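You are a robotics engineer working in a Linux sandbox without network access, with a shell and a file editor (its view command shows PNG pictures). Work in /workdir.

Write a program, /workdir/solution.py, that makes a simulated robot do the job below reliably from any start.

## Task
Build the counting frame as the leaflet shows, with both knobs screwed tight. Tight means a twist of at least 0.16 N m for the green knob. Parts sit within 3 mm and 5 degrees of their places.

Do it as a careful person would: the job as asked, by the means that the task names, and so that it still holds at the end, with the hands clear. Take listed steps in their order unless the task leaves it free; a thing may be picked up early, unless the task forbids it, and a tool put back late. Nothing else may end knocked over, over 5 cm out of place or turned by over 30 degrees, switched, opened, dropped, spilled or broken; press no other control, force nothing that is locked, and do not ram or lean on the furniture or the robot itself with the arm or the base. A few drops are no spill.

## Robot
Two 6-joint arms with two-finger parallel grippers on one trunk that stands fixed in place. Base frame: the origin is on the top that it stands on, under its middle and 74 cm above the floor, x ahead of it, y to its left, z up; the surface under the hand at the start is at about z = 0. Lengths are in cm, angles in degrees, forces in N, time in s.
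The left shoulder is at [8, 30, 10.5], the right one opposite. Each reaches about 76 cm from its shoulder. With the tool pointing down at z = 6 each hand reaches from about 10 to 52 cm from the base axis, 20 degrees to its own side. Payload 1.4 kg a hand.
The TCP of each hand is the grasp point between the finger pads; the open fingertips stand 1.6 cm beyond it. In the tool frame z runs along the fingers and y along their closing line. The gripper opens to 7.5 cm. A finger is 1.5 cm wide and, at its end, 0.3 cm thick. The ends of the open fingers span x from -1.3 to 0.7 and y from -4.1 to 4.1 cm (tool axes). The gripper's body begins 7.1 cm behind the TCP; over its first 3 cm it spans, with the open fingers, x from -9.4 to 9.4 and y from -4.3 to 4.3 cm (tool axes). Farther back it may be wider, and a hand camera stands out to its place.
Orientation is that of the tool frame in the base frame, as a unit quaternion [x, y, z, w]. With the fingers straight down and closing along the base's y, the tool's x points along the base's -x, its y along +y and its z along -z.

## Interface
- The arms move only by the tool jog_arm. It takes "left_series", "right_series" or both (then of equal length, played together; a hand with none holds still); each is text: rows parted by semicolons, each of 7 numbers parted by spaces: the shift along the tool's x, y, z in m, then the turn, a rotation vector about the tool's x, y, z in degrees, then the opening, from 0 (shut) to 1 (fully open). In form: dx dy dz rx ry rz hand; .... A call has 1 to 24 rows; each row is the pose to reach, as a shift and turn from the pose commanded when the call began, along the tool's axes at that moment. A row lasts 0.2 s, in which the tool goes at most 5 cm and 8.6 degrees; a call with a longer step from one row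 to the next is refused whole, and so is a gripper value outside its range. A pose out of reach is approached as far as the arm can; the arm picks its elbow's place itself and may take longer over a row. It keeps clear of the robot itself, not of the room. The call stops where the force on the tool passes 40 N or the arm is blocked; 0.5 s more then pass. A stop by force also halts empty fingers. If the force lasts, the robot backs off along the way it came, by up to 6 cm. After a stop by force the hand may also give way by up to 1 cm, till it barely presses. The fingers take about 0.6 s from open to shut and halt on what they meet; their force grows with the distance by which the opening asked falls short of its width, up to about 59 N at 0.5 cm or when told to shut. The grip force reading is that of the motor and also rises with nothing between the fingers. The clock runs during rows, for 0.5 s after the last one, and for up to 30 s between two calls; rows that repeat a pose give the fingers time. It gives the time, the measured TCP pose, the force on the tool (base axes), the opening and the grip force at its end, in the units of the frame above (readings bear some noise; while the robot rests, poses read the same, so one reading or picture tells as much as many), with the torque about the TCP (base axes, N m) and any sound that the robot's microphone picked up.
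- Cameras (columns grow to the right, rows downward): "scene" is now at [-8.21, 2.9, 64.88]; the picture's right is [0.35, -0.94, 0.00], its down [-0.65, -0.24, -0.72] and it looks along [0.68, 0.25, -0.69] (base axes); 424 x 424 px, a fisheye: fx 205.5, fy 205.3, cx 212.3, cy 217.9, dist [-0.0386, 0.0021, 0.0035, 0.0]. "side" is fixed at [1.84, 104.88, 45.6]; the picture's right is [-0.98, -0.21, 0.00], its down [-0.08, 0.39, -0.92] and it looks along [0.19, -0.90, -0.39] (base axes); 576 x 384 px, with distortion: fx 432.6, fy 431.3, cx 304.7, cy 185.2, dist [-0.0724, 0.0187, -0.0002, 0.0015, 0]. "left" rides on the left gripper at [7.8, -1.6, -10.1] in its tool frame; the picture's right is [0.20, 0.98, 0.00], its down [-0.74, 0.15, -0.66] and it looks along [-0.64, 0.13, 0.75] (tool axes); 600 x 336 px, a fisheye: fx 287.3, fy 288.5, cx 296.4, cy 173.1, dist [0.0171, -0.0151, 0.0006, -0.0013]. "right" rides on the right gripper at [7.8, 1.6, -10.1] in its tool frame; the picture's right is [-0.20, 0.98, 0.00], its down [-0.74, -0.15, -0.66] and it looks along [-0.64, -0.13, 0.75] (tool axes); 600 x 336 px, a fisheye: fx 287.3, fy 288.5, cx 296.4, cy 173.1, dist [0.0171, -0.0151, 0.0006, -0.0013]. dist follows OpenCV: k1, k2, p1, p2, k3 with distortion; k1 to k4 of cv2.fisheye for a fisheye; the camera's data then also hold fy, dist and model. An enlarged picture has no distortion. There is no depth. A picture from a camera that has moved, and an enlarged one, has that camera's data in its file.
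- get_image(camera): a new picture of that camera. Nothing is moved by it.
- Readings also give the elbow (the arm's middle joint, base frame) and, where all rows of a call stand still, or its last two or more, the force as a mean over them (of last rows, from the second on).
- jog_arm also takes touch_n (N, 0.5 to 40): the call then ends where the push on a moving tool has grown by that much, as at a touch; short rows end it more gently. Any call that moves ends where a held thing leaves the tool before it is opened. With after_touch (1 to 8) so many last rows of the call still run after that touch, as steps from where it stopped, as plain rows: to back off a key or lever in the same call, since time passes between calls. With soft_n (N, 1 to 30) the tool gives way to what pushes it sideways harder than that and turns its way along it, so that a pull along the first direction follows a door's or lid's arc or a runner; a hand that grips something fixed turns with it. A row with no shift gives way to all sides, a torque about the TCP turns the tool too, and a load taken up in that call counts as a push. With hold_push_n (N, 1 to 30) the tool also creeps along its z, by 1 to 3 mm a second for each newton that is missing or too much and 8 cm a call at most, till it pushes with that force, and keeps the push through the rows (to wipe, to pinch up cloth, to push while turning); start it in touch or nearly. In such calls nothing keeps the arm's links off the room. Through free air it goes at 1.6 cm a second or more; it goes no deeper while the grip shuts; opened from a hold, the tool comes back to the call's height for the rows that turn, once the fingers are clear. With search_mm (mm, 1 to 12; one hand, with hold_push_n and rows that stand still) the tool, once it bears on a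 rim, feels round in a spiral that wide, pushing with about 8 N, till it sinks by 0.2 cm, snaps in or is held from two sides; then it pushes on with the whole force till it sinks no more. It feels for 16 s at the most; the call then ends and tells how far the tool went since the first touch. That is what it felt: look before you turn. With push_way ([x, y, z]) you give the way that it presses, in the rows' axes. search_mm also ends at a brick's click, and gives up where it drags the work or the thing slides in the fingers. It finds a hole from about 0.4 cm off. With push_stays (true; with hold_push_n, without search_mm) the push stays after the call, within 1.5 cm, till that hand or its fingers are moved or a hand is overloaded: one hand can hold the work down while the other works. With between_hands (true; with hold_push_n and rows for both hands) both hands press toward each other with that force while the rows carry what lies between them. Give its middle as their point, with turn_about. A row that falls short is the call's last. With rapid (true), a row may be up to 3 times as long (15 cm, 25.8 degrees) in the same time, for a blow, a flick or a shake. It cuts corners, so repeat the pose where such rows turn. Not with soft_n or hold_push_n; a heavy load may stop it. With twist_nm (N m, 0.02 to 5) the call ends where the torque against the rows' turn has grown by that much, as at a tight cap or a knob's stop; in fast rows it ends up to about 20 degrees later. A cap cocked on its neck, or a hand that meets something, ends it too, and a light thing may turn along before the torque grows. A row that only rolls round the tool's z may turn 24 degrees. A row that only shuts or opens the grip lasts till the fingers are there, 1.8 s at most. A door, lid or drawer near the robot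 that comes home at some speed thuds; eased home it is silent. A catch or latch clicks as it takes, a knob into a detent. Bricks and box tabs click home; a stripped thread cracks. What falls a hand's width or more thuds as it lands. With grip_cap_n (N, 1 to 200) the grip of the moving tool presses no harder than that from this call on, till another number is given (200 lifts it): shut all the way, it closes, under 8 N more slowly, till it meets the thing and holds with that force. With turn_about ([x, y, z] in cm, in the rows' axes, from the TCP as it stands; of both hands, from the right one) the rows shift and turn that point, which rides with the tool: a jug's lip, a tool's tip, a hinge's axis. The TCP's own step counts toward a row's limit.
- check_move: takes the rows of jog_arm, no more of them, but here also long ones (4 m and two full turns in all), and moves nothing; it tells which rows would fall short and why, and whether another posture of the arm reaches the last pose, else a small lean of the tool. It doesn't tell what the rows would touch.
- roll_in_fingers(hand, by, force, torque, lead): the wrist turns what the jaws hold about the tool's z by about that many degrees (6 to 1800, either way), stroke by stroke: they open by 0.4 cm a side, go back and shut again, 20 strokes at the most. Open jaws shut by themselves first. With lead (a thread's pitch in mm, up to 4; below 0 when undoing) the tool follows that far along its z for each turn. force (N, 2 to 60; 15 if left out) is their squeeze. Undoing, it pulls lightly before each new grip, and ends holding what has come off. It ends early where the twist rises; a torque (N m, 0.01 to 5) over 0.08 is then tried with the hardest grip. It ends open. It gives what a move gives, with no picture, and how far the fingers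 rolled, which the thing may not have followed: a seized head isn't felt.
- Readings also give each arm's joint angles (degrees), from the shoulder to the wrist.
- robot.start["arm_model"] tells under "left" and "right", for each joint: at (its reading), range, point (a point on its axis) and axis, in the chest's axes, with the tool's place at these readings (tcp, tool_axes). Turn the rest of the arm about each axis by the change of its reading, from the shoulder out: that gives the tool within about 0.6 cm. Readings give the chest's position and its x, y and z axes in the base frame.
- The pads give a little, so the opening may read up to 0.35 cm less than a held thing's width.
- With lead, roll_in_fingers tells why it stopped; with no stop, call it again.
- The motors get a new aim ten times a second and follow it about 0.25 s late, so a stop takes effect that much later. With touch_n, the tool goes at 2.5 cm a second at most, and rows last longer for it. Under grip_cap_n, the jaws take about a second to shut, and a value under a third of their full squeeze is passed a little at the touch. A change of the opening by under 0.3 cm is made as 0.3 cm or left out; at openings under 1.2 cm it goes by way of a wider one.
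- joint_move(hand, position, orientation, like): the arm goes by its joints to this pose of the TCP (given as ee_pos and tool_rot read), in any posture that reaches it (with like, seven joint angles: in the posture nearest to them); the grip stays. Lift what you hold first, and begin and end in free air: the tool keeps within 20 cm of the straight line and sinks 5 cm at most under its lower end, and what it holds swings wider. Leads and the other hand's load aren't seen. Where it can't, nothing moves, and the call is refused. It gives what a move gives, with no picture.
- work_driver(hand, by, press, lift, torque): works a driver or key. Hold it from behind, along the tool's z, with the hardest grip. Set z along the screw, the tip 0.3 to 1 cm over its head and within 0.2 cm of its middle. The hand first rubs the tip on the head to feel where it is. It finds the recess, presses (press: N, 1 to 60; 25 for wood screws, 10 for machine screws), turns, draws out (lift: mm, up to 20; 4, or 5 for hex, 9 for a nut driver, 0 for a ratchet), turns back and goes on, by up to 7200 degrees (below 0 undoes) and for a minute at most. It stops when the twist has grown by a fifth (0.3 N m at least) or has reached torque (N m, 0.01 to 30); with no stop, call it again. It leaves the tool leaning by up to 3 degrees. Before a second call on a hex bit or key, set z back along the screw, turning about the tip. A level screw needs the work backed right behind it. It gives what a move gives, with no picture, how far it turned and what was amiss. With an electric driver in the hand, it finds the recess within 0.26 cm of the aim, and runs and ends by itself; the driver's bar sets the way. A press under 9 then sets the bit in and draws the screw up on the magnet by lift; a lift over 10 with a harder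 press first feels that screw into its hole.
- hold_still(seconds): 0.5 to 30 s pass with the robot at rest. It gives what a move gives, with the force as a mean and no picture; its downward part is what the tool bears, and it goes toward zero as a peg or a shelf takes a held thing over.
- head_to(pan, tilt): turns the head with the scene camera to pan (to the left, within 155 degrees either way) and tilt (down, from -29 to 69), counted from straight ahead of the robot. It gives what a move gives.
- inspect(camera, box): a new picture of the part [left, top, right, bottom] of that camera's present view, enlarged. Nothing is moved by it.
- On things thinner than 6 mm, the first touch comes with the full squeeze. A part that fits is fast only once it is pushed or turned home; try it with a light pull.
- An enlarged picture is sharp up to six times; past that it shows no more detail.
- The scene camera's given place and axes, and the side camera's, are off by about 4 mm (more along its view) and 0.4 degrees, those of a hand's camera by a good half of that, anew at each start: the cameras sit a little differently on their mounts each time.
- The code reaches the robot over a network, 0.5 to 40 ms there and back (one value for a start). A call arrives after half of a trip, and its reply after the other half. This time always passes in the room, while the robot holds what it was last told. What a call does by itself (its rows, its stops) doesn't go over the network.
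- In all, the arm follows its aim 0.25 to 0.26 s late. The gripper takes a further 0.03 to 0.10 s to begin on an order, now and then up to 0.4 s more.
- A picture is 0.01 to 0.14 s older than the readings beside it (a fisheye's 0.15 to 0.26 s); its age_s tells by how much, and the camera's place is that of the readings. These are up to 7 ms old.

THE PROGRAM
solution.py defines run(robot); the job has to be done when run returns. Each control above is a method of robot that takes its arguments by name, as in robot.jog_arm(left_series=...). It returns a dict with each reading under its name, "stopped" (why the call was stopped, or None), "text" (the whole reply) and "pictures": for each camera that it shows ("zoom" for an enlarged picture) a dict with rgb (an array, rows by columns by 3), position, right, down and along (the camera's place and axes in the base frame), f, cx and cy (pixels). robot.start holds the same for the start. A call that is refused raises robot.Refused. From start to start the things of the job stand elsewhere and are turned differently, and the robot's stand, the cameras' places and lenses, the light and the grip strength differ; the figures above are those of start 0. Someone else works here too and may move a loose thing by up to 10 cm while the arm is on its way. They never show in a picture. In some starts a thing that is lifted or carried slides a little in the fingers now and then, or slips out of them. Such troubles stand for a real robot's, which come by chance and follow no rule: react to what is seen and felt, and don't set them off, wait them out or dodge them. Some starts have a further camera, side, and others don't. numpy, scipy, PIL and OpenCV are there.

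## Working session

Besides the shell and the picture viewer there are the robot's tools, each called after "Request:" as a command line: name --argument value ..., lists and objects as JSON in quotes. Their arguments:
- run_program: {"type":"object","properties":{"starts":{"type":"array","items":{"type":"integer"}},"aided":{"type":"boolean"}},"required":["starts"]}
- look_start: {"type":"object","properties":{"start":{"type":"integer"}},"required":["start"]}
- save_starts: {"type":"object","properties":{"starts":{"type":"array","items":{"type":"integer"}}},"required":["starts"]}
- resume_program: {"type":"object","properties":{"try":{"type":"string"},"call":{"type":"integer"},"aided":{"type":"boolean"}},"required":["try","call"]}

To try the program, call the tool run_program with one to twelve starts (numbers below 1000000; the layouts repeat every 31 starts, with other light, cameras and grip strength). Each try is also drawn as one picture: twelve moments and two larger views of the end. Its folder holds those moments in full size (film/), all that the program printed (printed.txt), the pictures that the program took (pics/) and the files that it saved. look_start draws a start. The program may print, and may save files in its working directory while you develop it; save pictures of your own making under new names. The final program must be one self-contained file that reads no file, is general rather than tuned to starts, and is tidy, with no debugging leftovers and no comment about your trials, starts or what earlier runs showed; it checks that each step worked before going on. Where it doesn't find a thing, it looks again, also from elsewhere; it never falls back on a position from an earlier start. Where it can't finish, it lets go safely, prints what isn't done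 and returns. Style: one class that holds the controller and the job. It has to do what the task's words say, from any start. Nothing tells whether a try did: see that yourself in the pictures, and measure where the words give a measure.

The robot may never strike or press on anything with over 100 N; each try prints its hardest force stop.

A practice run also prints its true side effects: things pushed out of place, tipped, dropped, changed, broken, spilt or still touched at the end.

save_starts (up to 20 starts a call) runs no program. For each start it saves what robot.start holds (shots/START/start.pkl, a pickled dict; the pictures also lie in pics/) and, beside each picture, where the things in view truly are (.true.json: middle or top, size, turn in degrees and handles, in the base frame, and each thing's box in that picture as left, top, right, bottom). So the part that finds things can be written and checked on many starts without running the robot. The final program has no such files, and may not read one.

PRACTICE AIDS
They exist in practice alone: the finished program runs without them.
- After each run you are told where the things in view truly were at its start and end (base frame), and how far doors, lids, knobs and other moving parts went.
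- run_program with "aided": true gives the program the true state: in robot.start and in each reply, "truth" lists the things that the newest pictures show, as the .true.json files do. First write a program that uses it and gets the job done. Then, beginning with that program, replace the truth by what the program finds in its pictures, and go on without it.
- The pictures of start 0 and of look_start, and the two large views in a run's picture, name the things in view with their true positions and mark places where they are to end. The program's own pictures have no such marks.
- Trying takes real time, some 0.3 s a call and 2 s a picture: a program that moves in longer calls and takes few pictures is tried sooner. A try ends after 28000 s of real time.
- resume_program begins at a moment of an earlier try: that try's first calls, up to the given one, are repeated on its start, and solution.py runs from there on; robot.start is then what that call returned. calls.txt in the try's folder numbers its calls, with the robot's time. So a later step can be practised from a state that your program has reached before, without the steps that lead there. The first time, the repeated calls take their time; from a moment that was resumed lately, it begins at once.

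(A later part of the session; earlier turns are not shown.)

View /workdir/runs/022_start0/film.png

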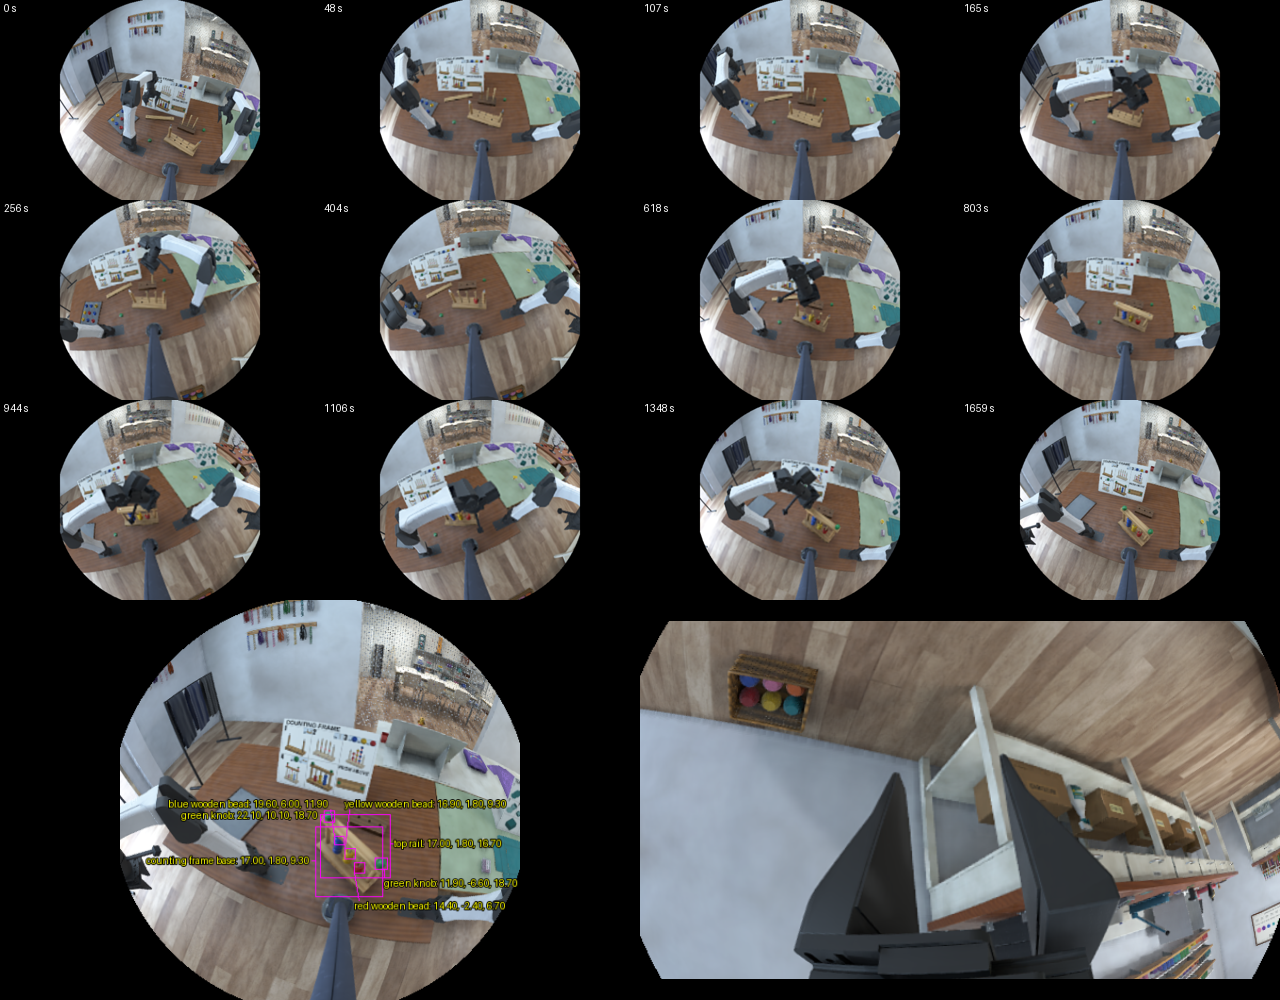

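```bash
cd /workdir; ls; wc -l src/*; cat build.sh; cat harness.py; nproc; free -g
```

```text
__pycache__
ana.py
build.sh
core.py
dev.py
harness.py
kin.py
layouts.py
mont.py
pics
runs
shots
solution.py
src
start0
t1.py
t10.py
t11.py
t12.py
t13.py
t14.py
t15.py
t16.py
t17.py
t18.py
t19.py
t2.py
t20.py
t21.py
t22_knob.py
t23.py
t24.py
t25.py
t26.py
t27.py
t28.py
t3.py
t4.py
t5.py
t6.py
t7.py
t8.py
t9.py
vis0.py
  238 src/a_head.py
  211 src/b_state.py
  138 src/c_motion.py
  279 src/d_vision.py
  145 src/e_plan.py
  260 src/f_handle.py
  125 src/g_survey.py
  263 src/h_job.py
 1659 total
#!/bin/bash
cd /workdir; cat src/[a-y]_*.py > core.py; python3 -c "import core"
"""development aids: logging, truth, overlays"""
import sys, time, pickle, json, os
sys.path.insert(0,'/workdir')
from core import *
import core
np.set_printoptions(precision=2,suppress=True,linewidth=170)
class Link:
    def __init__(s,robot):
        s._r=robot; s.start=robot.start; s.Refused=robot.Refused; s.n=0; s.log=[]; s.truth=robot.start.get('truth'); s.t=0
    def __getattr__(s,name):
        def call(**k):
            r=getattr(s._r,name)(**k); s.n+=1
            if r.get('truth'): s.truth=r['truth']
            s.t=r.get('t',s.t)
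            s.log.append((s.n,name,k,{a:b for a,b in r.items() if a not in('pictures',)}))
            if name in('jog_arm','joint_move','roll_in_fingers'):
                extra=[l for l in r['text'].split('\n') if not l.startswith(('left_','right_','chest','head','t:','truth')) and 'allow a turn' not in l and 'mean' not in l]
                if extra or r['stopped']: print(f'  [{s.n}] !!',r['stopped'],extra)
            return r
        return call
class Dev(FrameBuilder):
    shots=True
    def __init__(s,robot,resume=None):
        link=robot if isinstance(robot,Link) else Link(robot)
        if resume:
            d=pickle.load(open(resume,'rb')); link.n=d.pop('_n'); s.__dict__.update(d); s.robot=link
        else: super().__init__(link)
    def checkpoint(s,tag):
        d={k:v for k,v in s.__dict__.items() if k!='robot'}; d['_n']=s.robot.n
        pickle.dump(d,open(f'ck_{s.robot.n}.pkl','wb')); print(f'== {tag}: call {s.robot.n} t={s.robot.t}')
    def save(s): pickle.dump(s.robot.log,open('log.pkl','wb'))
    def overlay(s,view,names=None):
        im=np.clip(view['rgb'][:,:,::-1],0,255).astype(np.uint8).copy()
        e=s.outline(view,names or [n for n in s.things if n in s.slots])
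        for u in s.project(view,s.where(view['eye']+' eye'),e['points']): cv2.circle(im,tuple(int(x) for x in np.round(u*8)),6,(255,0,255),-1,cv2.LINE_AA,3)
        return im
    def track(s,view,names=None,**k):
        if getattr(s,'dump',False):
            pickle.dump({k:v for k,v in s.__dict__.items() if k!='robot'}|{'_n':s.robot.n,'_names':names,'_view':{k:(v.astype(np.uint8) if k=='rgb' else v) for k,v in view.items() if k in('rgb','eye','given','focal','centre','fisheye')}},open(f'tr_{s.robot.n:04d}.pkl','wb'))
        r=super().track(view,names,**k)
        if s.shots: cv2.imwrite(f'ov_{s.robot.n:04d}_{view["eye"]}.jpg',s.overlay(view,names),[1,88])
        return r
    def from_truth(s,tr,noise=0):
        cnt={}; rods=[]; beads=[]
        for t in tr:
            n=t['name']; c=np.array(t['centre'],float); y=t['yaw']
            if 'base' in n: s.put('base','base',upright([c[0],c[1],0],y),[.1,.1,0,0,0,.5])
            elif 'rail' in n: s.put('rail','rail',upright([c[0],c[1],0],y),[.1,.1,0,0,0,.5])
            elif 'tray' in n: pass
            elif 'rod' in n: rods.append((c,y))
            else:
                k='knob' if 'knob' in n else n.split()[0]; cnt[k]=cnt.get(k,0)+1
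                s.put(f'{k} {cnt[k]}',k,upright(c),[.1,.1,0,0,0,0])
                if k!='knob': beads.append((c,y))
        if beads: m=np.mean([c for c,y in beads],0); s.put('tray','tray',upright([m[0],m[1],0],beads[0][1]),[0]*6)
        m=np.mean([c for c,y in rods],0); s.put('holder','holder',upright([m[0],m[1],0],heading(rods[-1][0]-rods[0][0])),[0]*6)
        for i,(c,y) in enumerate(rods): s.put(f'rod {i+1}','rod',upright([c[0],c[1],.5]),[.3,.3,0,2,2,0])
    def true_of(s,name):
        w=s.where(name); kind=s.things[name]['kind']; key={'base':'base','rail':'rail','rod':'rod','knob':'knob'}.get(kind,kind)
        c=carry(w,{'base':[0,0,9.3],'rail':[0,0,.85],'rod':[0,0,8]}.get(kind,[0,0,0]))
        ts=[t for t in s.robot.truth or [] if key in t['name']]
        if not ts: return None
        t=min(ts,key=lambda t:np.linalg.norm(c-t['centre']))
        return f"{name}: true {t['centre']} yaw {t['yaw']} tilt {t['tilt']} | est-true {c-t['centre']} lean {lean(w):.1f}"

class T(Dev):
    """prints what happens"""
    focus='base'; t0=time.time()
    def say(s,*a): print(f'  [{s.robot.n}]',*a,flush=True)
    def truth_of(s,name):
        if name not in s.things: return ''
        r=s.true_of(name); return r or ''
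    def track(s,view,names=None):
        a={n:s.where(n)[:3,3] for n in(s.focus,'base') if n in s.things}
        sup=super().track(view,names)
        s.say('see',view['eye'],f'f{view["focal"][0]:.0f}',' '.join(f'{k}:{v[0]:.2f}/{v[1]}'+(f' {s.where(k)[:3,3]-a[k]}' if k in a else '') for k,v in sorted(sup.items()) if k in a or v[0]<.25 and v[1]>10))
        return sup
    def confirm(s,view,doubts):
        log=[]; names=list(doubts); a={n:s.where(n)[:3,3] for n in names}
        def tr(view,names=None):
            r=FrameBuilder.track(s,view); log.append(' '.join(f'{r.get(n,(0,0))[0]:.2f}/{r.get(n,(0,0))[1]}' for n in doubts)); return r
        s.pre_dump(view,doubts); s.track=tr
        try: super().confirm(view,doubts)
        finally:
            del s.track; cv2.imwrite(f'ov_{s.robot.n:04d}_{view["eye"]}.jpg',s.overlay(view),[1,88])
            s.say('confirm',names,' | '.join(log),*[s.where(n)[:3,3]-a[n] for n in names])
    def pre_dump(s,view,doubts):
        if getattr(s,'dump',False): pickle.dump({k:v for k,v in s.__dict__.items() if k!='robot'}|{'_n':s.robot.n,'_doubts':doubts,'_view':{k:(v.astype(np.uint8) if k=='rgb' else v) for k,v in view.items() if k in('rgb','eye','given','focal','centre','fisheye')}},open(f'tr_{s.robot.n:04d}.pkl','wb'))
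    def err(s,hand,goal):
        w=s.where(hand); return f'{w[:3,3]-goal[:3,3]} rot {turn_vector(w[:3,:3]@goal[:3,:3].T).round(1)}'
    def settle(s,hand,posture,points,within):
        n=s.robot.n; e=s.astray(hand,posture,points); super().settle(hand,posture,points,within); s.say(f'settle x{s.robot.n-n} {e:.2f} -> {s.astray(hand,posture,points):.2f}')
    def nod(s,hand,angle):
        r=super().nod(hand,angle); s.say(f'nod short {r:.2f} F',s.reading[hand+'_wrist_force'],s.truth_of(s.focus)); return r
    def glide(s,hand,goal,*a,**k):
        r=super().glide(hand,goal,*a,**k); s.say('glide',s.err(hand,goal),'F',s.reading[hand+'_wrist_force']); return r
    def travel(s,hand,goal):
        t=time.time(); super().travel(hand,goal); s.say('travel',hand,s.err(hand,goal) if np.ndim(goal)==2 else '',s.arms[hand]['angles'].round(),round(time.time()-t,1))
    def approach(s,hand,name,tool):
        s.focus=name; print('APPROACH',hand,name,tool[:3,3],'tilt',round(180-lean(tool))); super().approach(hand,name,tool); s.say('at',s.truth_of(name))
    def take(s,hand,name,tool):
        super().take(hand,name,tool); s.say('taken: width',s.width(hand),'grip',s.things[name]['pose'][:3,3],s.truth_of(name))
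    def poise(s,hand,*a):
        r=super().poise(hand,*a); s.say('poised',s.truth_of(s.focus),'| base',s.truth_of('base').split('|')[-1]); return r
    def swing(s,hand,point,grip,az,**k):
        r=super().swing(hand,point,grip,az,**k)
        if k: s.say('swing',r,np.round([az[0],az[-1]]),'M',s.reading[hand+'_torque'],'F',s.reading[hand+'_wrist_force'],f'z {s.where(s.focus)[2,3]:.2f}',s.truth_of(s.focus).split(': ')[-1],s.truth_of('base').split(': ')[-1].split('|')[0])
        return r
    def survey(s):
        super().survey(); print('SURVEY wanting',s.wanting())
        for n in s.named(*HANDLING): print('    ',s.truth_of(n) or (n,s.where(n)[:3,3]))
    def step(s,f,*a):
        s.checkpoint(f'{f.__name__}{a} real {time.time()-s.t0:.0f}'); f(*a); print('  done',s.truth_of(s.focus))
    def fit_rod(s,*a): s.step(super().fit_rod,*a)
    def thread_bead(s,*a): s.step(super().thread_bead,*a)
    def fit_rail(s,*a): s.step(super().fit_rail,*a)
    def start_knob(s,*a): s.step(super().start_knob,*a)
    def tighten(s,*a): s.step(super().tighten,*a)
    def shift_base(s,*a): s.step(super().shift_base,*a)
def go(robot,resume=None,dump=False):
    d=T(robot,resume=resume); d.dump=dump
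    try:
        if resume: d.work(True)
        else: d.build()
    finally:
        d.save(); print('real time',round(time.time()-T.t0),'calls',d.robot.n,'t',d.robot.t)
2
               total        used        free      shared  buff/cache   available
Mem:               3           0           3           0           0           3
Swap:              0           0           0
```

```bash
cd /workdir; cat src/a_head.py src/b_state.py
```

```text
"""Builds the counting frame: three rods, nine beads, the top rail and two knobs.

One Kalman filter holds the poses of all parts together with the errors of the
arms and cameras. It is fed with the parts' outlines as the cameras see them,
and every grip and fit is steered by it.

Lengths are in cm, angles in degrees, and poses are 4 x 4 matrices.
"""
from itertools import permutations

import cv2
import numpy as np
from scipy.sparse.csgraph import shortest_path
from scipy.spatial import ConvexHull
from scipy.spatial.transform import Rotation

HANDS = ('left', 'right')
JOINTS = [0, 1, 3, 4, 5, 6]             # the entries of a joint reading that move
UP = np.array([0.0, 0.0, 1.0])
FULL_OPENING = 7.5
SHOULDER = np.eye(6)[1]                 # the joint that lifts and lowers the whole arm
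JOINT_MARGIN = np.array([4, 4, 4, 3.5, 8, 4])
SEAT = np.array([-0.25, 0.0, 0.9])      # where on the pads a part is held, in the tool's frame
PLAY = np.array([0.2, 0.15, 0.12, 0.15, 0.2, 0.25])     # by which a joint may differ from its reading from move to move
FREE = np.inf
PARKED = np.array([-140.0, 15, 62, 80, 90, 0])          # swung back, out of the head's view of the table
SLIDE = [0.4, 0.4, 0.4, 3, 3, 3]        # by which a part may slide and turn in the fingers
NUDGE = [1.2, 1.2, 0, 0, 0, 4]          # by which a thing may have been moved and still be followed
CREEP = [0.1, 0.1, 0, 0, 0, 0.4]        # by which the base moves as it is worked on
LIFT = 3.2                              # by which a part is lifted clear of where it stood
CHART_STEP = 0.25                       # cm to a pixel on a plan of the table
MAST = np.array([(0, 0, 2, 5.5), (0, 0, 8, 4.5)] + [(-0.15 * z, 0, z, 3.0) for z in range(12, 50, 4)])    # as balls

# The parts. The base's x runs from the "2" hole to the "4" hole, with the digits on its -y side.
PLATE_TOP = 2.8
HOLE_FLOOR = 0.7
POST_X = 9.8
POST_TOP = 15.8
STUD_TOP = 18.6
ROD_LENGTH = 16.0
HOLDER_PITCH = 4.5
HOLDER_FLOOR = 0.5
HOLDER_TOP = 2.5
TRAY_FLOOR = 0.5
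BEAD_HEIGHT = 2.6
BEAD_RADIUS = 1.6
RAIL_HEIGHT = 1.7
KNOB_HEIGHT = 2.4
THREAD_PITCH = 0.1
TIGHT = 0.24                            # N m over the idle reading: the task's 0.16, with a margin
KNOB_SEATED = POST_TOP + RAIL_HEIGHT + KNOB_HEIGHT / 2
ROWS = (('red', 2, -5.0), ('yellow', 3, 0.0), ('blue', 4, 5.0))     # colour, beads, x of the hole
COLOURS = ('red', 'yellow', 'blue')
LACQUERS = COLOURS + ('green',)


def unit(v):
    v = np.asarray(v, float)
    return v / (np.linalg.norm(v, axis=-1, keepdims=True) + 1e-12)


def turn(vector):
    """The rotation matrix of a rotation vector."""
    return Rotation.from_rotvec(vector, degrees=True).as_matrix()


def turn_vector(matrix):
    return Rotation.from_matrix(matrix).as_rotvec(degrees=True)


def pose(position=(0, 0, 0), rotation=np.eye(3)):
    position, rotation = np.asarray(position, float), np.asarray(rotation, float)
    result = np.zeros(np.broadcast_shapes(position.shape[:-1], rotation.shape[:-2]) + (4, 4))
    result[..., :3, :3], result[..., :3, 3], result[..., 3, 3] = rotation, position, 1
    return result


def upright(position, yaw=0.0):
    return pose(position, turn(np.multiply.outer(yaw, UP)))


def inverse(frame):
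    return np.linalg.inv(frame)


def carry(frame, points):
    """Points of a frame (or of each of several frames), given in its parent's."""
    points = np.asarray(points, float)
    origin = frame[..., :3, 3] if points.ndim == 1 else frame[..., None, :3, 3]
    return points @ np.swapaxes(frame[..., :3, :3], -1, -2) + origin


def heading(vector):
    return np.degrees(np.arctan2(vector[..., 1], vector[..., 0]))


def lean(frame):
    """The angle between a frame's z and the vertical."""
    return np.degrees(np.arccos(np.clip(frame[2, 2], -1, 1)))


def twists(frame):
    """The twists, as columns, of unit shifts along and unit turns about a frame's axes."""
    axes = frame[:3, :3]
    rate = np.radians(axes)
    return np.block([[axes, np.cross(frame[:3, 3], rate.T).T], [np.zeros((3, 3)), rate]])


def tool_rotation(azimuth, tilt):
    """Fingers down, then tilted outward toward the azimuth; they close on a level line."""
    azimuth, tilt = np.broadcast_arrays(azimuth, tilt)
    angles = np.stack([azimuth, -tilt], -1)
    return Rotation.from_euler('ZY', angles, degrees=True).as_matrix() @ np.diag([-1.0, 1.0, -1.0])


def solid(points, paint=None):
    """A convex solid. One with a paint is tracked by its outline; the paint 'hole' marks a hole's mouth."""
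    points = np.array(points, float)
    planes = np.unique(ConvexHull(points).equations.round(4), axis=0)
    low, high = points.min(0), points.max(0)
    return dict(points=points, planes=planes, paint=paint, middle=(low + high) / 2, half=(high - low) / 2)


def block(half_x, half_y, foot, top, paint=None):
    return solid([(x, y, z) for x in (-half_x, half_x) for y in (-half_y, half_y) for z in (foot, top)], paint)


def lathe(profile, paint=None, x=0.0, sides=24):
    """A turned solid from its (radius, z) profile."""
    angles = np.linspace(0, 2 * np.pi, sides, endpoint=False)
    scale = 1 + (np.pi / sides) ** 2 / 3
    return solid([(x + scale * r * np.cos(a), scale * r * np.sin(a), z) for r, z in profile for a in angles], paint)


def finger(side):
    """A finger as two convex pieces, with its pad in the plane y = 0."""
    cuts = ((1.6, -0.65, 0.45, 0.0, 0.28), (-1.3, -2.9, 0.7, 0.04, 0.65),
            (-4.3, -5.2, 0.93, 0.1, 1.9), (-7.0, -7.3, 1.1, 0.15, 2.4))     # z, x range, y range
    rings = [[(x, side * y, z) for x in (x0, x1) for y in (y0, y1)] for z, x0, x1, y0, y1 in cuts]
    return [solid(rings[0] + rings[1], 'dark'), solid(rings[1] + rings[2] + rings[3])]


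def bead(paint):
    angles = np.linspace(-1, 1, 13) * np.arcsin(BEAD_HEIGHT / 2 / BEAD_RADIUS)
    return [lathe(BEAD_RADIUS * np.column_stack([np.cos(angles), np.sin(angles)]), paint)]


SHAPES = {
    'base': [block(11.8, 4.0, 0, PLATE_TOP, 'wood')]
    + [lathe([(0.9, PLATE_TOP), (0.9, POST_TOP - 0.12), (0.78, POST_TOP)], 'wood', x) for x in (-POST_X, POST_X)]
    + [lathe([(0.29, POST_TOP), (0.29, STUD_TOP - 0.08), (0.22, STUD_TOP)], 'steel', x) for x in (-POST_X, POST_X)]
    + [lathe([(0.55, PLATE_TOP - 0.12), (0.55, PLATE_TOP - 0.1)], 'hole', x) for _, _, x in ROWS],
    'rod': [lathe([(0.35, 0), (0.5, 0.15), (0.5, ROD_LENGTH - 0.15), (0.35, ROD_LENGTH)], 'wood')],
    'rail': [block(11.8, 1.6, 0, RAIL_HEIGHT, 'wood')],
    'knob': [lathe([(0.88, -1.2), (1.25, -0.72), (1.37, 0.2), (1.23, 0.78), (0.77, 1.16), (0.3, 1.22)], 'green')],
    'red': bead('red'), 'yellow': bead('yellow'), 'blue': bead('blue'),
    'holder': [block(7.0, 3.3, 0, HOLDER_TOP)],
    'tray': [block(11.25, 11.25, 0, TRAY_FLOOR)],
    'leaflet': [block(1.0, 22.0, 0, 31)],
    'finger+': finger(1), 'finger-': finger(-1),
    'palm': [solid([(x, y, z) for x in (-9, 0) for y in (-4.5, 4.5) for z in (-10, -6.9)])],
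    'footing': [block(5, 5, 0, 0.5)] + [solid([(x, side * y, z) for x in (0.5, 10) for y in (19, 38) for z in (0, 0.3)])
                                        for side in (-1, 1)],
    'mount': [],
}


def lattice(xs, ys, zs):
    return np.array([(x, y, z) for x in xs for y in ys for z in zs], float)


def circle(radius, z, count):
    angles = np.linspace(0, 2 * np.pi, count, endpoint=False)
    return np.column_stack([radius * np.cos(angles), radius * np.sin(angles), np.full(count, z)])


def pattern(paint, rest, yaws, least, spread, inside, *outside):
    """What a thing looks like at rest on the table: points that show its paint, and points round it that do not.

    A find counts from the least fit on, and has the given spread.
    """
    outside = np.vstack(outside)
    weights = np.append(np.full(len(inside), 1 / len(inside)), np.full(len(outside), -1 / len(outside)))
    return dict(paint=paint, rest=rest, yaws=yaws, least=least, spread=spread,
                points=np.vstack([inside, outside]), weights=weights)


def ball_pattern(paint, radius, height):
    return pattern(paint, pose(height * UP), [0], 0.5, [1, 1, 0, 0, 0, 0],
                   np.vstack([circle(0.75 * radius, height, 12), circle(0.45 * radius, height, 6)]),
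                   circle(1.7 * radius, height, 12))


LEAFLET_REST = pose(rotation=turn([0, 30, 0]))
LENGTHWISE = np.linspace(-11, 11, 9)
PATTERNS = {
    'leaflet': pattern('white', LEAFLET_REST, range(-60, 61, 4), 0.6, [0] * 6,
                       carry(LEAFLET_REST, np.vstack([lattice([0], np.linspace(-20, 20, 9), [0.7, 2]), lattice([0], [-20.5, 20.5], [4, 7, 10, 13])])),
                       lattice([-1.5], np.linspace(-20, 20, 9), [0]), carry(LEAFLET_REST, lattice([0], [-23, 23], [1, 4, 7, 10]))),
    'base': pattern('wood', pose(), range(0, 180, 4), 0.5, [1, 1, 0, 0, 0, 3],
                    np.vstack([lattice(LENGTHWISE, [-3.5, 0, 3.5], [1.4]), lattice([-POST_X, POST_X], [0], [8, 11, 14])]),
                    lattice(LENGTHWISE, [-5.8, 5.8], [1.4]), lattice([-13.6, 13.6], [-3, -1, 1, 3], [1.4])),
    'rail': pattern('wood', pose(), range(0, 180, 3), 0.7, [1, 1, 0, 0, 0, 3], lattice(LENGTHWISE, [-1.2, 1.2], [0.85]),
                    lattice(LENGTHWISE, [-2.9, 2.9], [0.85]), lattice([-13.1, 13.1], [-1, 0, 1], [0.85])),
    'rod': pattern('wood', pose(HOLDER_FLOOR * UP), range(0, 360, 30), 0.75, [1, 1, 0, 2, 2, 0],
                   np.linspace([0, -0.2, 3.2], [0, 0.2, 15.8], 12),
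                   lattice([0], [-1.4, 1.4], [4, 7, 10, 13, 16]), lattice([0], [0], [0, 0.8, 17.7, 18.5])),
    'knob': ball_pattern('green', 1.3, KNOB_HEIGHT / 2),
    **{colour: ball_pattern(colour, BEAD_RADIUS, TRAY_FLOOR + BEAD_HEIGHT / 2) for colour in COLOURS},
}
STOCK = {'leaflet': 1, 'base': 1, 'rail': 1, 'rod': 3, **{colour: count for colour, count, _ in ROWS}, 'knob': 2}

def grips(*holds):
    """Tool poses in a part's frame, each from the x and z of the spot held and the tool's tilt."""
    xs, zs, tilts = np.array(holds, float).T
    return pose(np.column_stack([xs, 0 * xs, zs]), tool_rotation(0, tilts)) @ pose(-SEAT)


# How each kind of part is handled: its width in the fingers, the opening to come with, and the grips to choose from.
BALL_TILTS = (-35, -27, -15, 0, 8, 14, 20, 27, 35, 43)
HANDLING = {
    'base': dict(width=1.7, opening=4.0, spins=[0], grips=np.vstack([
        upright([x, 0, 0], azimuth) @ grips((0, 12.5, 14), (0, 12.5, 26))
        for x in (-POST_X, POST_X) for azimuth in range(0, 360, 20)])),
    'rod': dict(width=0.9, opening=3.0, spins=range(0, 360, 15), grips=grips(
        (0, 14, 14), (0, 12.5, 8), (0, 12.5, 14), (0, 12.5, 20), (0, 11, 26), (0, 14, 26), (0, 12.5, 35))),
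    'rail': dict(width=3.1, opening=5.2, spins=[0, 180], grips=grips(
        *[(x, 1.3, tilt) for x in (0, -5, 5) for tilt in (14, 20, 27, 35, 43)])),
    'knob': dict(width=2.65, opening=4.6, spins=range(0, 360, 15), grips=grips(*[(0, 0.2, tilt) for tilt in BALL_TILTS])),
    **{colour: dict(width=3.05, opening=4.8, spins=range(0, 360, 15), grips=grips(*[(0, 0, tilt) for tilt in BALL_TILTS]))
       for colour in COLOURS},
}


class Trouble(Exception):
    """A step did not work."""


class FrameBuilder:
    """The controller and the job."""

    def __init__(self, robot):
        self.robot = robot
        self.random = np.random.default_rng(0)
        self.cov = np.zeros((0, 0))     # of all errors that the filter estimates
        self.slots = {}                 # where a thing's errors are in cov
        self.things = {}                # name: kind, parent, pose in the parent's frame
        self.adrift = set()             # things in the filter that are being looked for anew
        self.tight = set()              # the x of each post whose knob is tight
        self.arms = {}
        self.lenses = {}
        self.head = np.eye(4)           # the scene camera's pose as the robot gives it
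        self.reading = robot.start
        self.put('trunk', 'mount', np.eye(4), [0, 0, 0, 1.2, 1.5, 0])
        self.things['footing'] = dict(kind='footing', parent=None, pose=np.eye(4))
        for hand in HANDS:
            self.add_arm(hand)
        self.take_reading(robot.start)
        for eye in ('scene',) + HANDS:
            self.add_camera(eye)

    # ---- The estimated state -------------------------------------------------------------

    def reserve(self, name, spread):
        if name not in self.slots:
            self.slots[name] = len(self.cov) + np.arange(6)
            self.cov = np.pad(self.cov, (0, 6))
        slot = self.slots[name]
        self.cov[slot, :] = self.cov[:, slot] = 0
        self.cov[slot, slot] = np.square(spread)

    def add_arm(self, hand):
        model = self.reading['arm_model'][hand]
        chest = np.array(self.reading['chest position'])
        axes, points = unit(np.array(model['axis'])[JOINTS]), np.array(model['point'])[JOINTS] + chest
        screws = np.zeros((6, 4, 4))
        screws[:, :3, :3] = np.cross(np.eye(3)[None], axes[:, None])
        screws[:, :3, 3] = np.cross(points, axes)
        tool = pose(np.array(model['tcp']) + chest, turn(turn_vector(np.array(model['tool_axes']).T)))
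        limits = np.array(model['range'])[JOINTS]
        self.arms[hand] = dict(
            axes=axes, points=points, screws=screws, tool=tool, at=np.array(model['at'])[JOINTS],
            low=limits[:, 0] + JOINT_MARGIN, high=limits[:, 1] - JOINT_MARGIN,
            bias=np.zeros(6), play=np.zeros(6), angles=np.array(model['at'])[JOINTS],
            command=self.read_pose(hand), way=np.zeros(6), trim=np.zeros(6), opening=FULL_OPENING, held=None)
        self.put(hand + ' mount', 'mount', np.eye(4), [2, 2, 2, 0.3, 0.3, 0.2], 'trunk')
        self.reserve((hand, 'bias'), [0.8, 1.0, 1.0, 2.5, 2.0, 2.0])
        self.reserve((hand, 'play'), PLAY)
        self.pin(hand, [0, 0, 0], None, tool[:3, 3], [0.25] * 3)        # the readings are zeroed at the home pose
        for kind in ('finger+', 'finger-', 'palm'):
            self.things[f'{hand} {kind}'] = dict(kind=kind, parent=hand, pose=np.eye(4))

    def add_camera(self, eye):
        view = self.make_view(eye, self.robot.start['pictures'][eye])
        self.lenses[eye] = {key: view[key] for key in ('focal', 'centre', 'fisheye', 'size', 'tint')}
        if eye == 'scene':
            self.head = view['given']
            self.put(eye + ' eye', 'mount', np.eye(4), [0.3, 0.3, 0.5, 0.35, 0.35, 0.35], 'head')
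        else:
            mount = self.arms[eye]['mount'] = inverse(self.motor_pose(eye, self.arms[eye]['angles'])) @ view['given']
            self.put(eye + ' eye', 'mount', mount, [0.17, 0.17, 0.25, 0.2, 0.2, 0.2], eye)

    def put(self, name, kind, local, spread, parent=None):
        """Enters a thing anew, with the spread of its shift and turn in its own axes."""
        self.things[name] = dict(kind=kind, parent=parent, pose=local)
        self.reserve(name, spread)

    def loosen(self, name, spread, frame=None):
        """Lets a thing have shifted and turned by about so much, in its own or another frame."""
        own = self.where(name)
        link = np.linalg.solve(twists(own), twists(own if frame is None else frame)) * spread
        self.cov[np.ix_(self.slots[name], self.slots[name])] += link @ link.T

    def where(self, name):
        """The estimated true pose of a thing or of a hand's TCP."""
        if name is None:
            return np.eye(4)
        if name == 'head':
            return self.head
        if name in HANDS:
            return self.tool_pose(name, self.true_angles(name))
        thing = self.things[name]
        return self.where(thing['parent']) @ thing['pose']

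    def true_angles(self, hand):
        arm = self.arms[hand]
        return arm['angles'] + arm['bias'] + arm['play']

    def sway(self, name):
        """The twist that each of the filter's errors gives to a thing."""
        result = np.zeros((6, len(self.cov)))
        if name in HANDS:
            result = self.sway(name + ' mount')
            axes, points = self.joint_axes(name, self.chain(name, self.true_angles(name)))
            for part in ('bias', 'play'):
                result[:, self.slots[name, part]] = np.radians(np.hstack([np.cross(points, axes), axes]).T)
        elif name in self.things:
            result = self.sway(self.things[name]['parent'])
            if name in self.slots:
                result[:, self.slots[name]] = twists(self.where(name))
        return result

    def correct(self, errors):
        for name, slot in self.slots.items():
            step = errors[slot]
            if name in self.things:
                self.things[name]['pose'] = self.things[name]['pose'] @ pose(step[:3], turn(step[3:]))
            elif name[0] in HANDS:
                self.arms[name[0]][name[1]] = self.arms[name[0]][name[1]] + step

    def attach(self, name, parent):
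        """From now on a thing moves with another."""
        own = self.where(name)
        link = np.eye(len(self.cov))
        link[self.slots[name]] = np.linalg.solve(twists(own), self.sway(name) - self.sway(parent))
        self.cov = link @ self.cov @ link.T
        self.things[name].update(parent=parent, pose=inverse(self.where(parent)) @ own)

    def pin(self, name, point, other, place, spread):
        """Tells the filter that a point of a thing lies at a place of another, along the axes given a spread."""
        frame, point = self.where(other), carry(self.where(name), point)
        known = np.isfinite(spread)
        sway = self.sway(name) - self.sway(other)
        rates = (frame[:3, :3].T @ (sway[:3] + np.cross(sway[3:].T, point).T))[known]
        gain = self.cov @ rates.T @ np.linalg.inv(rates @ self.cov @ rates.T + np.diag(np.square(spread)[known]))
        self.correct(gain @ (place - carry(inverse(frame), point))[known])
        self.cov -= gain @ rates @ self.cov

    def doubt(self, name, other, point):
        """The spread, along x, y and z, of one thing's place against another's at a point."""
        sway = self.sway(name) - self.sway(other)
        shift = sway[:3] + np.cross(sway[3:].T, point).T
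        return np.sqrt(np.abs(np.diag(shift @ self.cov @ shift.T)))

    def named(self, *kinds):
        return [name for name, thing in self.things.items() if thing['kind'] in kinds]

    def loose(self, *kinds):
        return [name for name in self.named(*kinds) if self.things[name]['parent'] != 'base']

    def fitted(self, *kinds, x=None):
        """The parts of some kinds, or of any, that are on the base; with an x, those at that hole or post."""
        return [name for name in self.named(*(kinds or HANDLING)) if self.things[name]['parent'] == 'base'
                and (x is None or abs(self.things[name]['pose'][0, 3] - x) < 2)]

    def snapshot(self):
        return (self.cov.copy(), {name: dict(thing) for name, thing in self.things.items()},
                {hand: (arm['bias'], arm['play']) for hand, arm in self.arms.items()})

    def restore(self, snapshot):
        self.cov, self.things = snapshot[0].copy(), {name: dict(thing) for name, thing in snapshot[1].items()}
        for hand, arm in self.arms.items():
            arm['bias'], arm['play'] = snapshot[2][hand]

    # ---- Kinematics ----------------------------------------------------------------------

    def chain(self, hand, angles):
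        """How each link has moved from its pose in the arm's model."""
        arm = self.arms[hand]
        change = np.radians(angles - arm['at'])[..., None, None]
        links = np.eye(4) + np.sin(change) * arm['screws'] + (1 - np.cos(change)) * (arm['screws'] @ arm['screws'])
        links[..., 0, :, :] = self.where(hand + ' mount') @ links[..., 0, :, :]
        for i in range(1, 6):
            links[..., i, :, :] = links[..., i - 1, :, :] @ links[..., i, :, :]
        return links

    def joint_axes(self, hand, links):
        arm = self.arms[hand]
        rotations = links[..., :3, :3]
        return ((rotations @ arm['axes'][..., None])[..., 0],
                (rotations @ arm['points'][..., None])[..., 0] + links[..., :3, 3])

    def tool_pose(self, hand, angles):
        return self.chain(hand, angles)[..., 5, :, :] @ self.arms[hand]['tool']

    def motor_pose(self, hand, angles):
        """The tool pose that the robot reads, or is to be given, for its motors' angles."""
        return inverse(self.where(hand + ' mount')) @ self.tool_pose(hand, angles)

    def motor_angles(self, hand, reading, seed):
        return self.solve(hand, self.where(hand + ' mount') @ reading, seed)[0][0]

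    def solve(self, hand, poses, seed=None):
        """Joint angles for tool poses, and their distance from the joints' limits (below 0: out of reach)."""
        arm = self.arms[hand]
        poses = np.reshape(poses, (-1, 4, 4))
        if seed is None:
            bearing = heading(poses[:, :3, 3] - arm['points'][0])
            roll = (heading(poses[:, :3, 1]) - 90 - bearing + 180) % 360 - 180
            seed = np.tile([0.0, 10, 90, 60, 90, 0], (len(poses), 1))
            seed[:, 0], seed[:, 5] = bearing * arm['axes'][0, 2], roll * arm['axes'][5, 2]
        angles = np.array(np.broadcast_to(seed, (len(poses), 6)), float)
        weights = np.array([1, 1, 1, 20, 20, 20.0])
        for _ in range(30):
            links = self.chain(hand, angles)
            now = links[:, 5] @ arm['tool']
            axes, points = self.joint_axes(hand, links)
            error = weights * np.hstack([poses[:, :3, 3] - now[:, :3, 3], np.radians(
                turn_vector(poses[:, :3, :3] @ now[:, :3, :3].transpose(0, 2, 1)))])
            if np.abs(error).max() < 1e-3:
                break
            rates = weights * np.concatenate([np.cross(axes, now[:, None, :3, 3] - points), axes], 2)
            step = np.degrees(np.linalg.solve(rates @ rates.transpose(0, 2, 1) + 0.5 * np.eye(6),
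                                              rates @ error[..., None])[..., 0])
            angles += step * np.minimum(1, 25 / (np.abs(step).max(1, keepdims=True) + 1e-9))
        motors = angles - arm['bias']
        margin = np.minimum(motors - arm['low'], arm['high'] - motors).min(1)
        return angles, np.where(np.abs(error).max(1) < 0.02, margin, -99.0)
```

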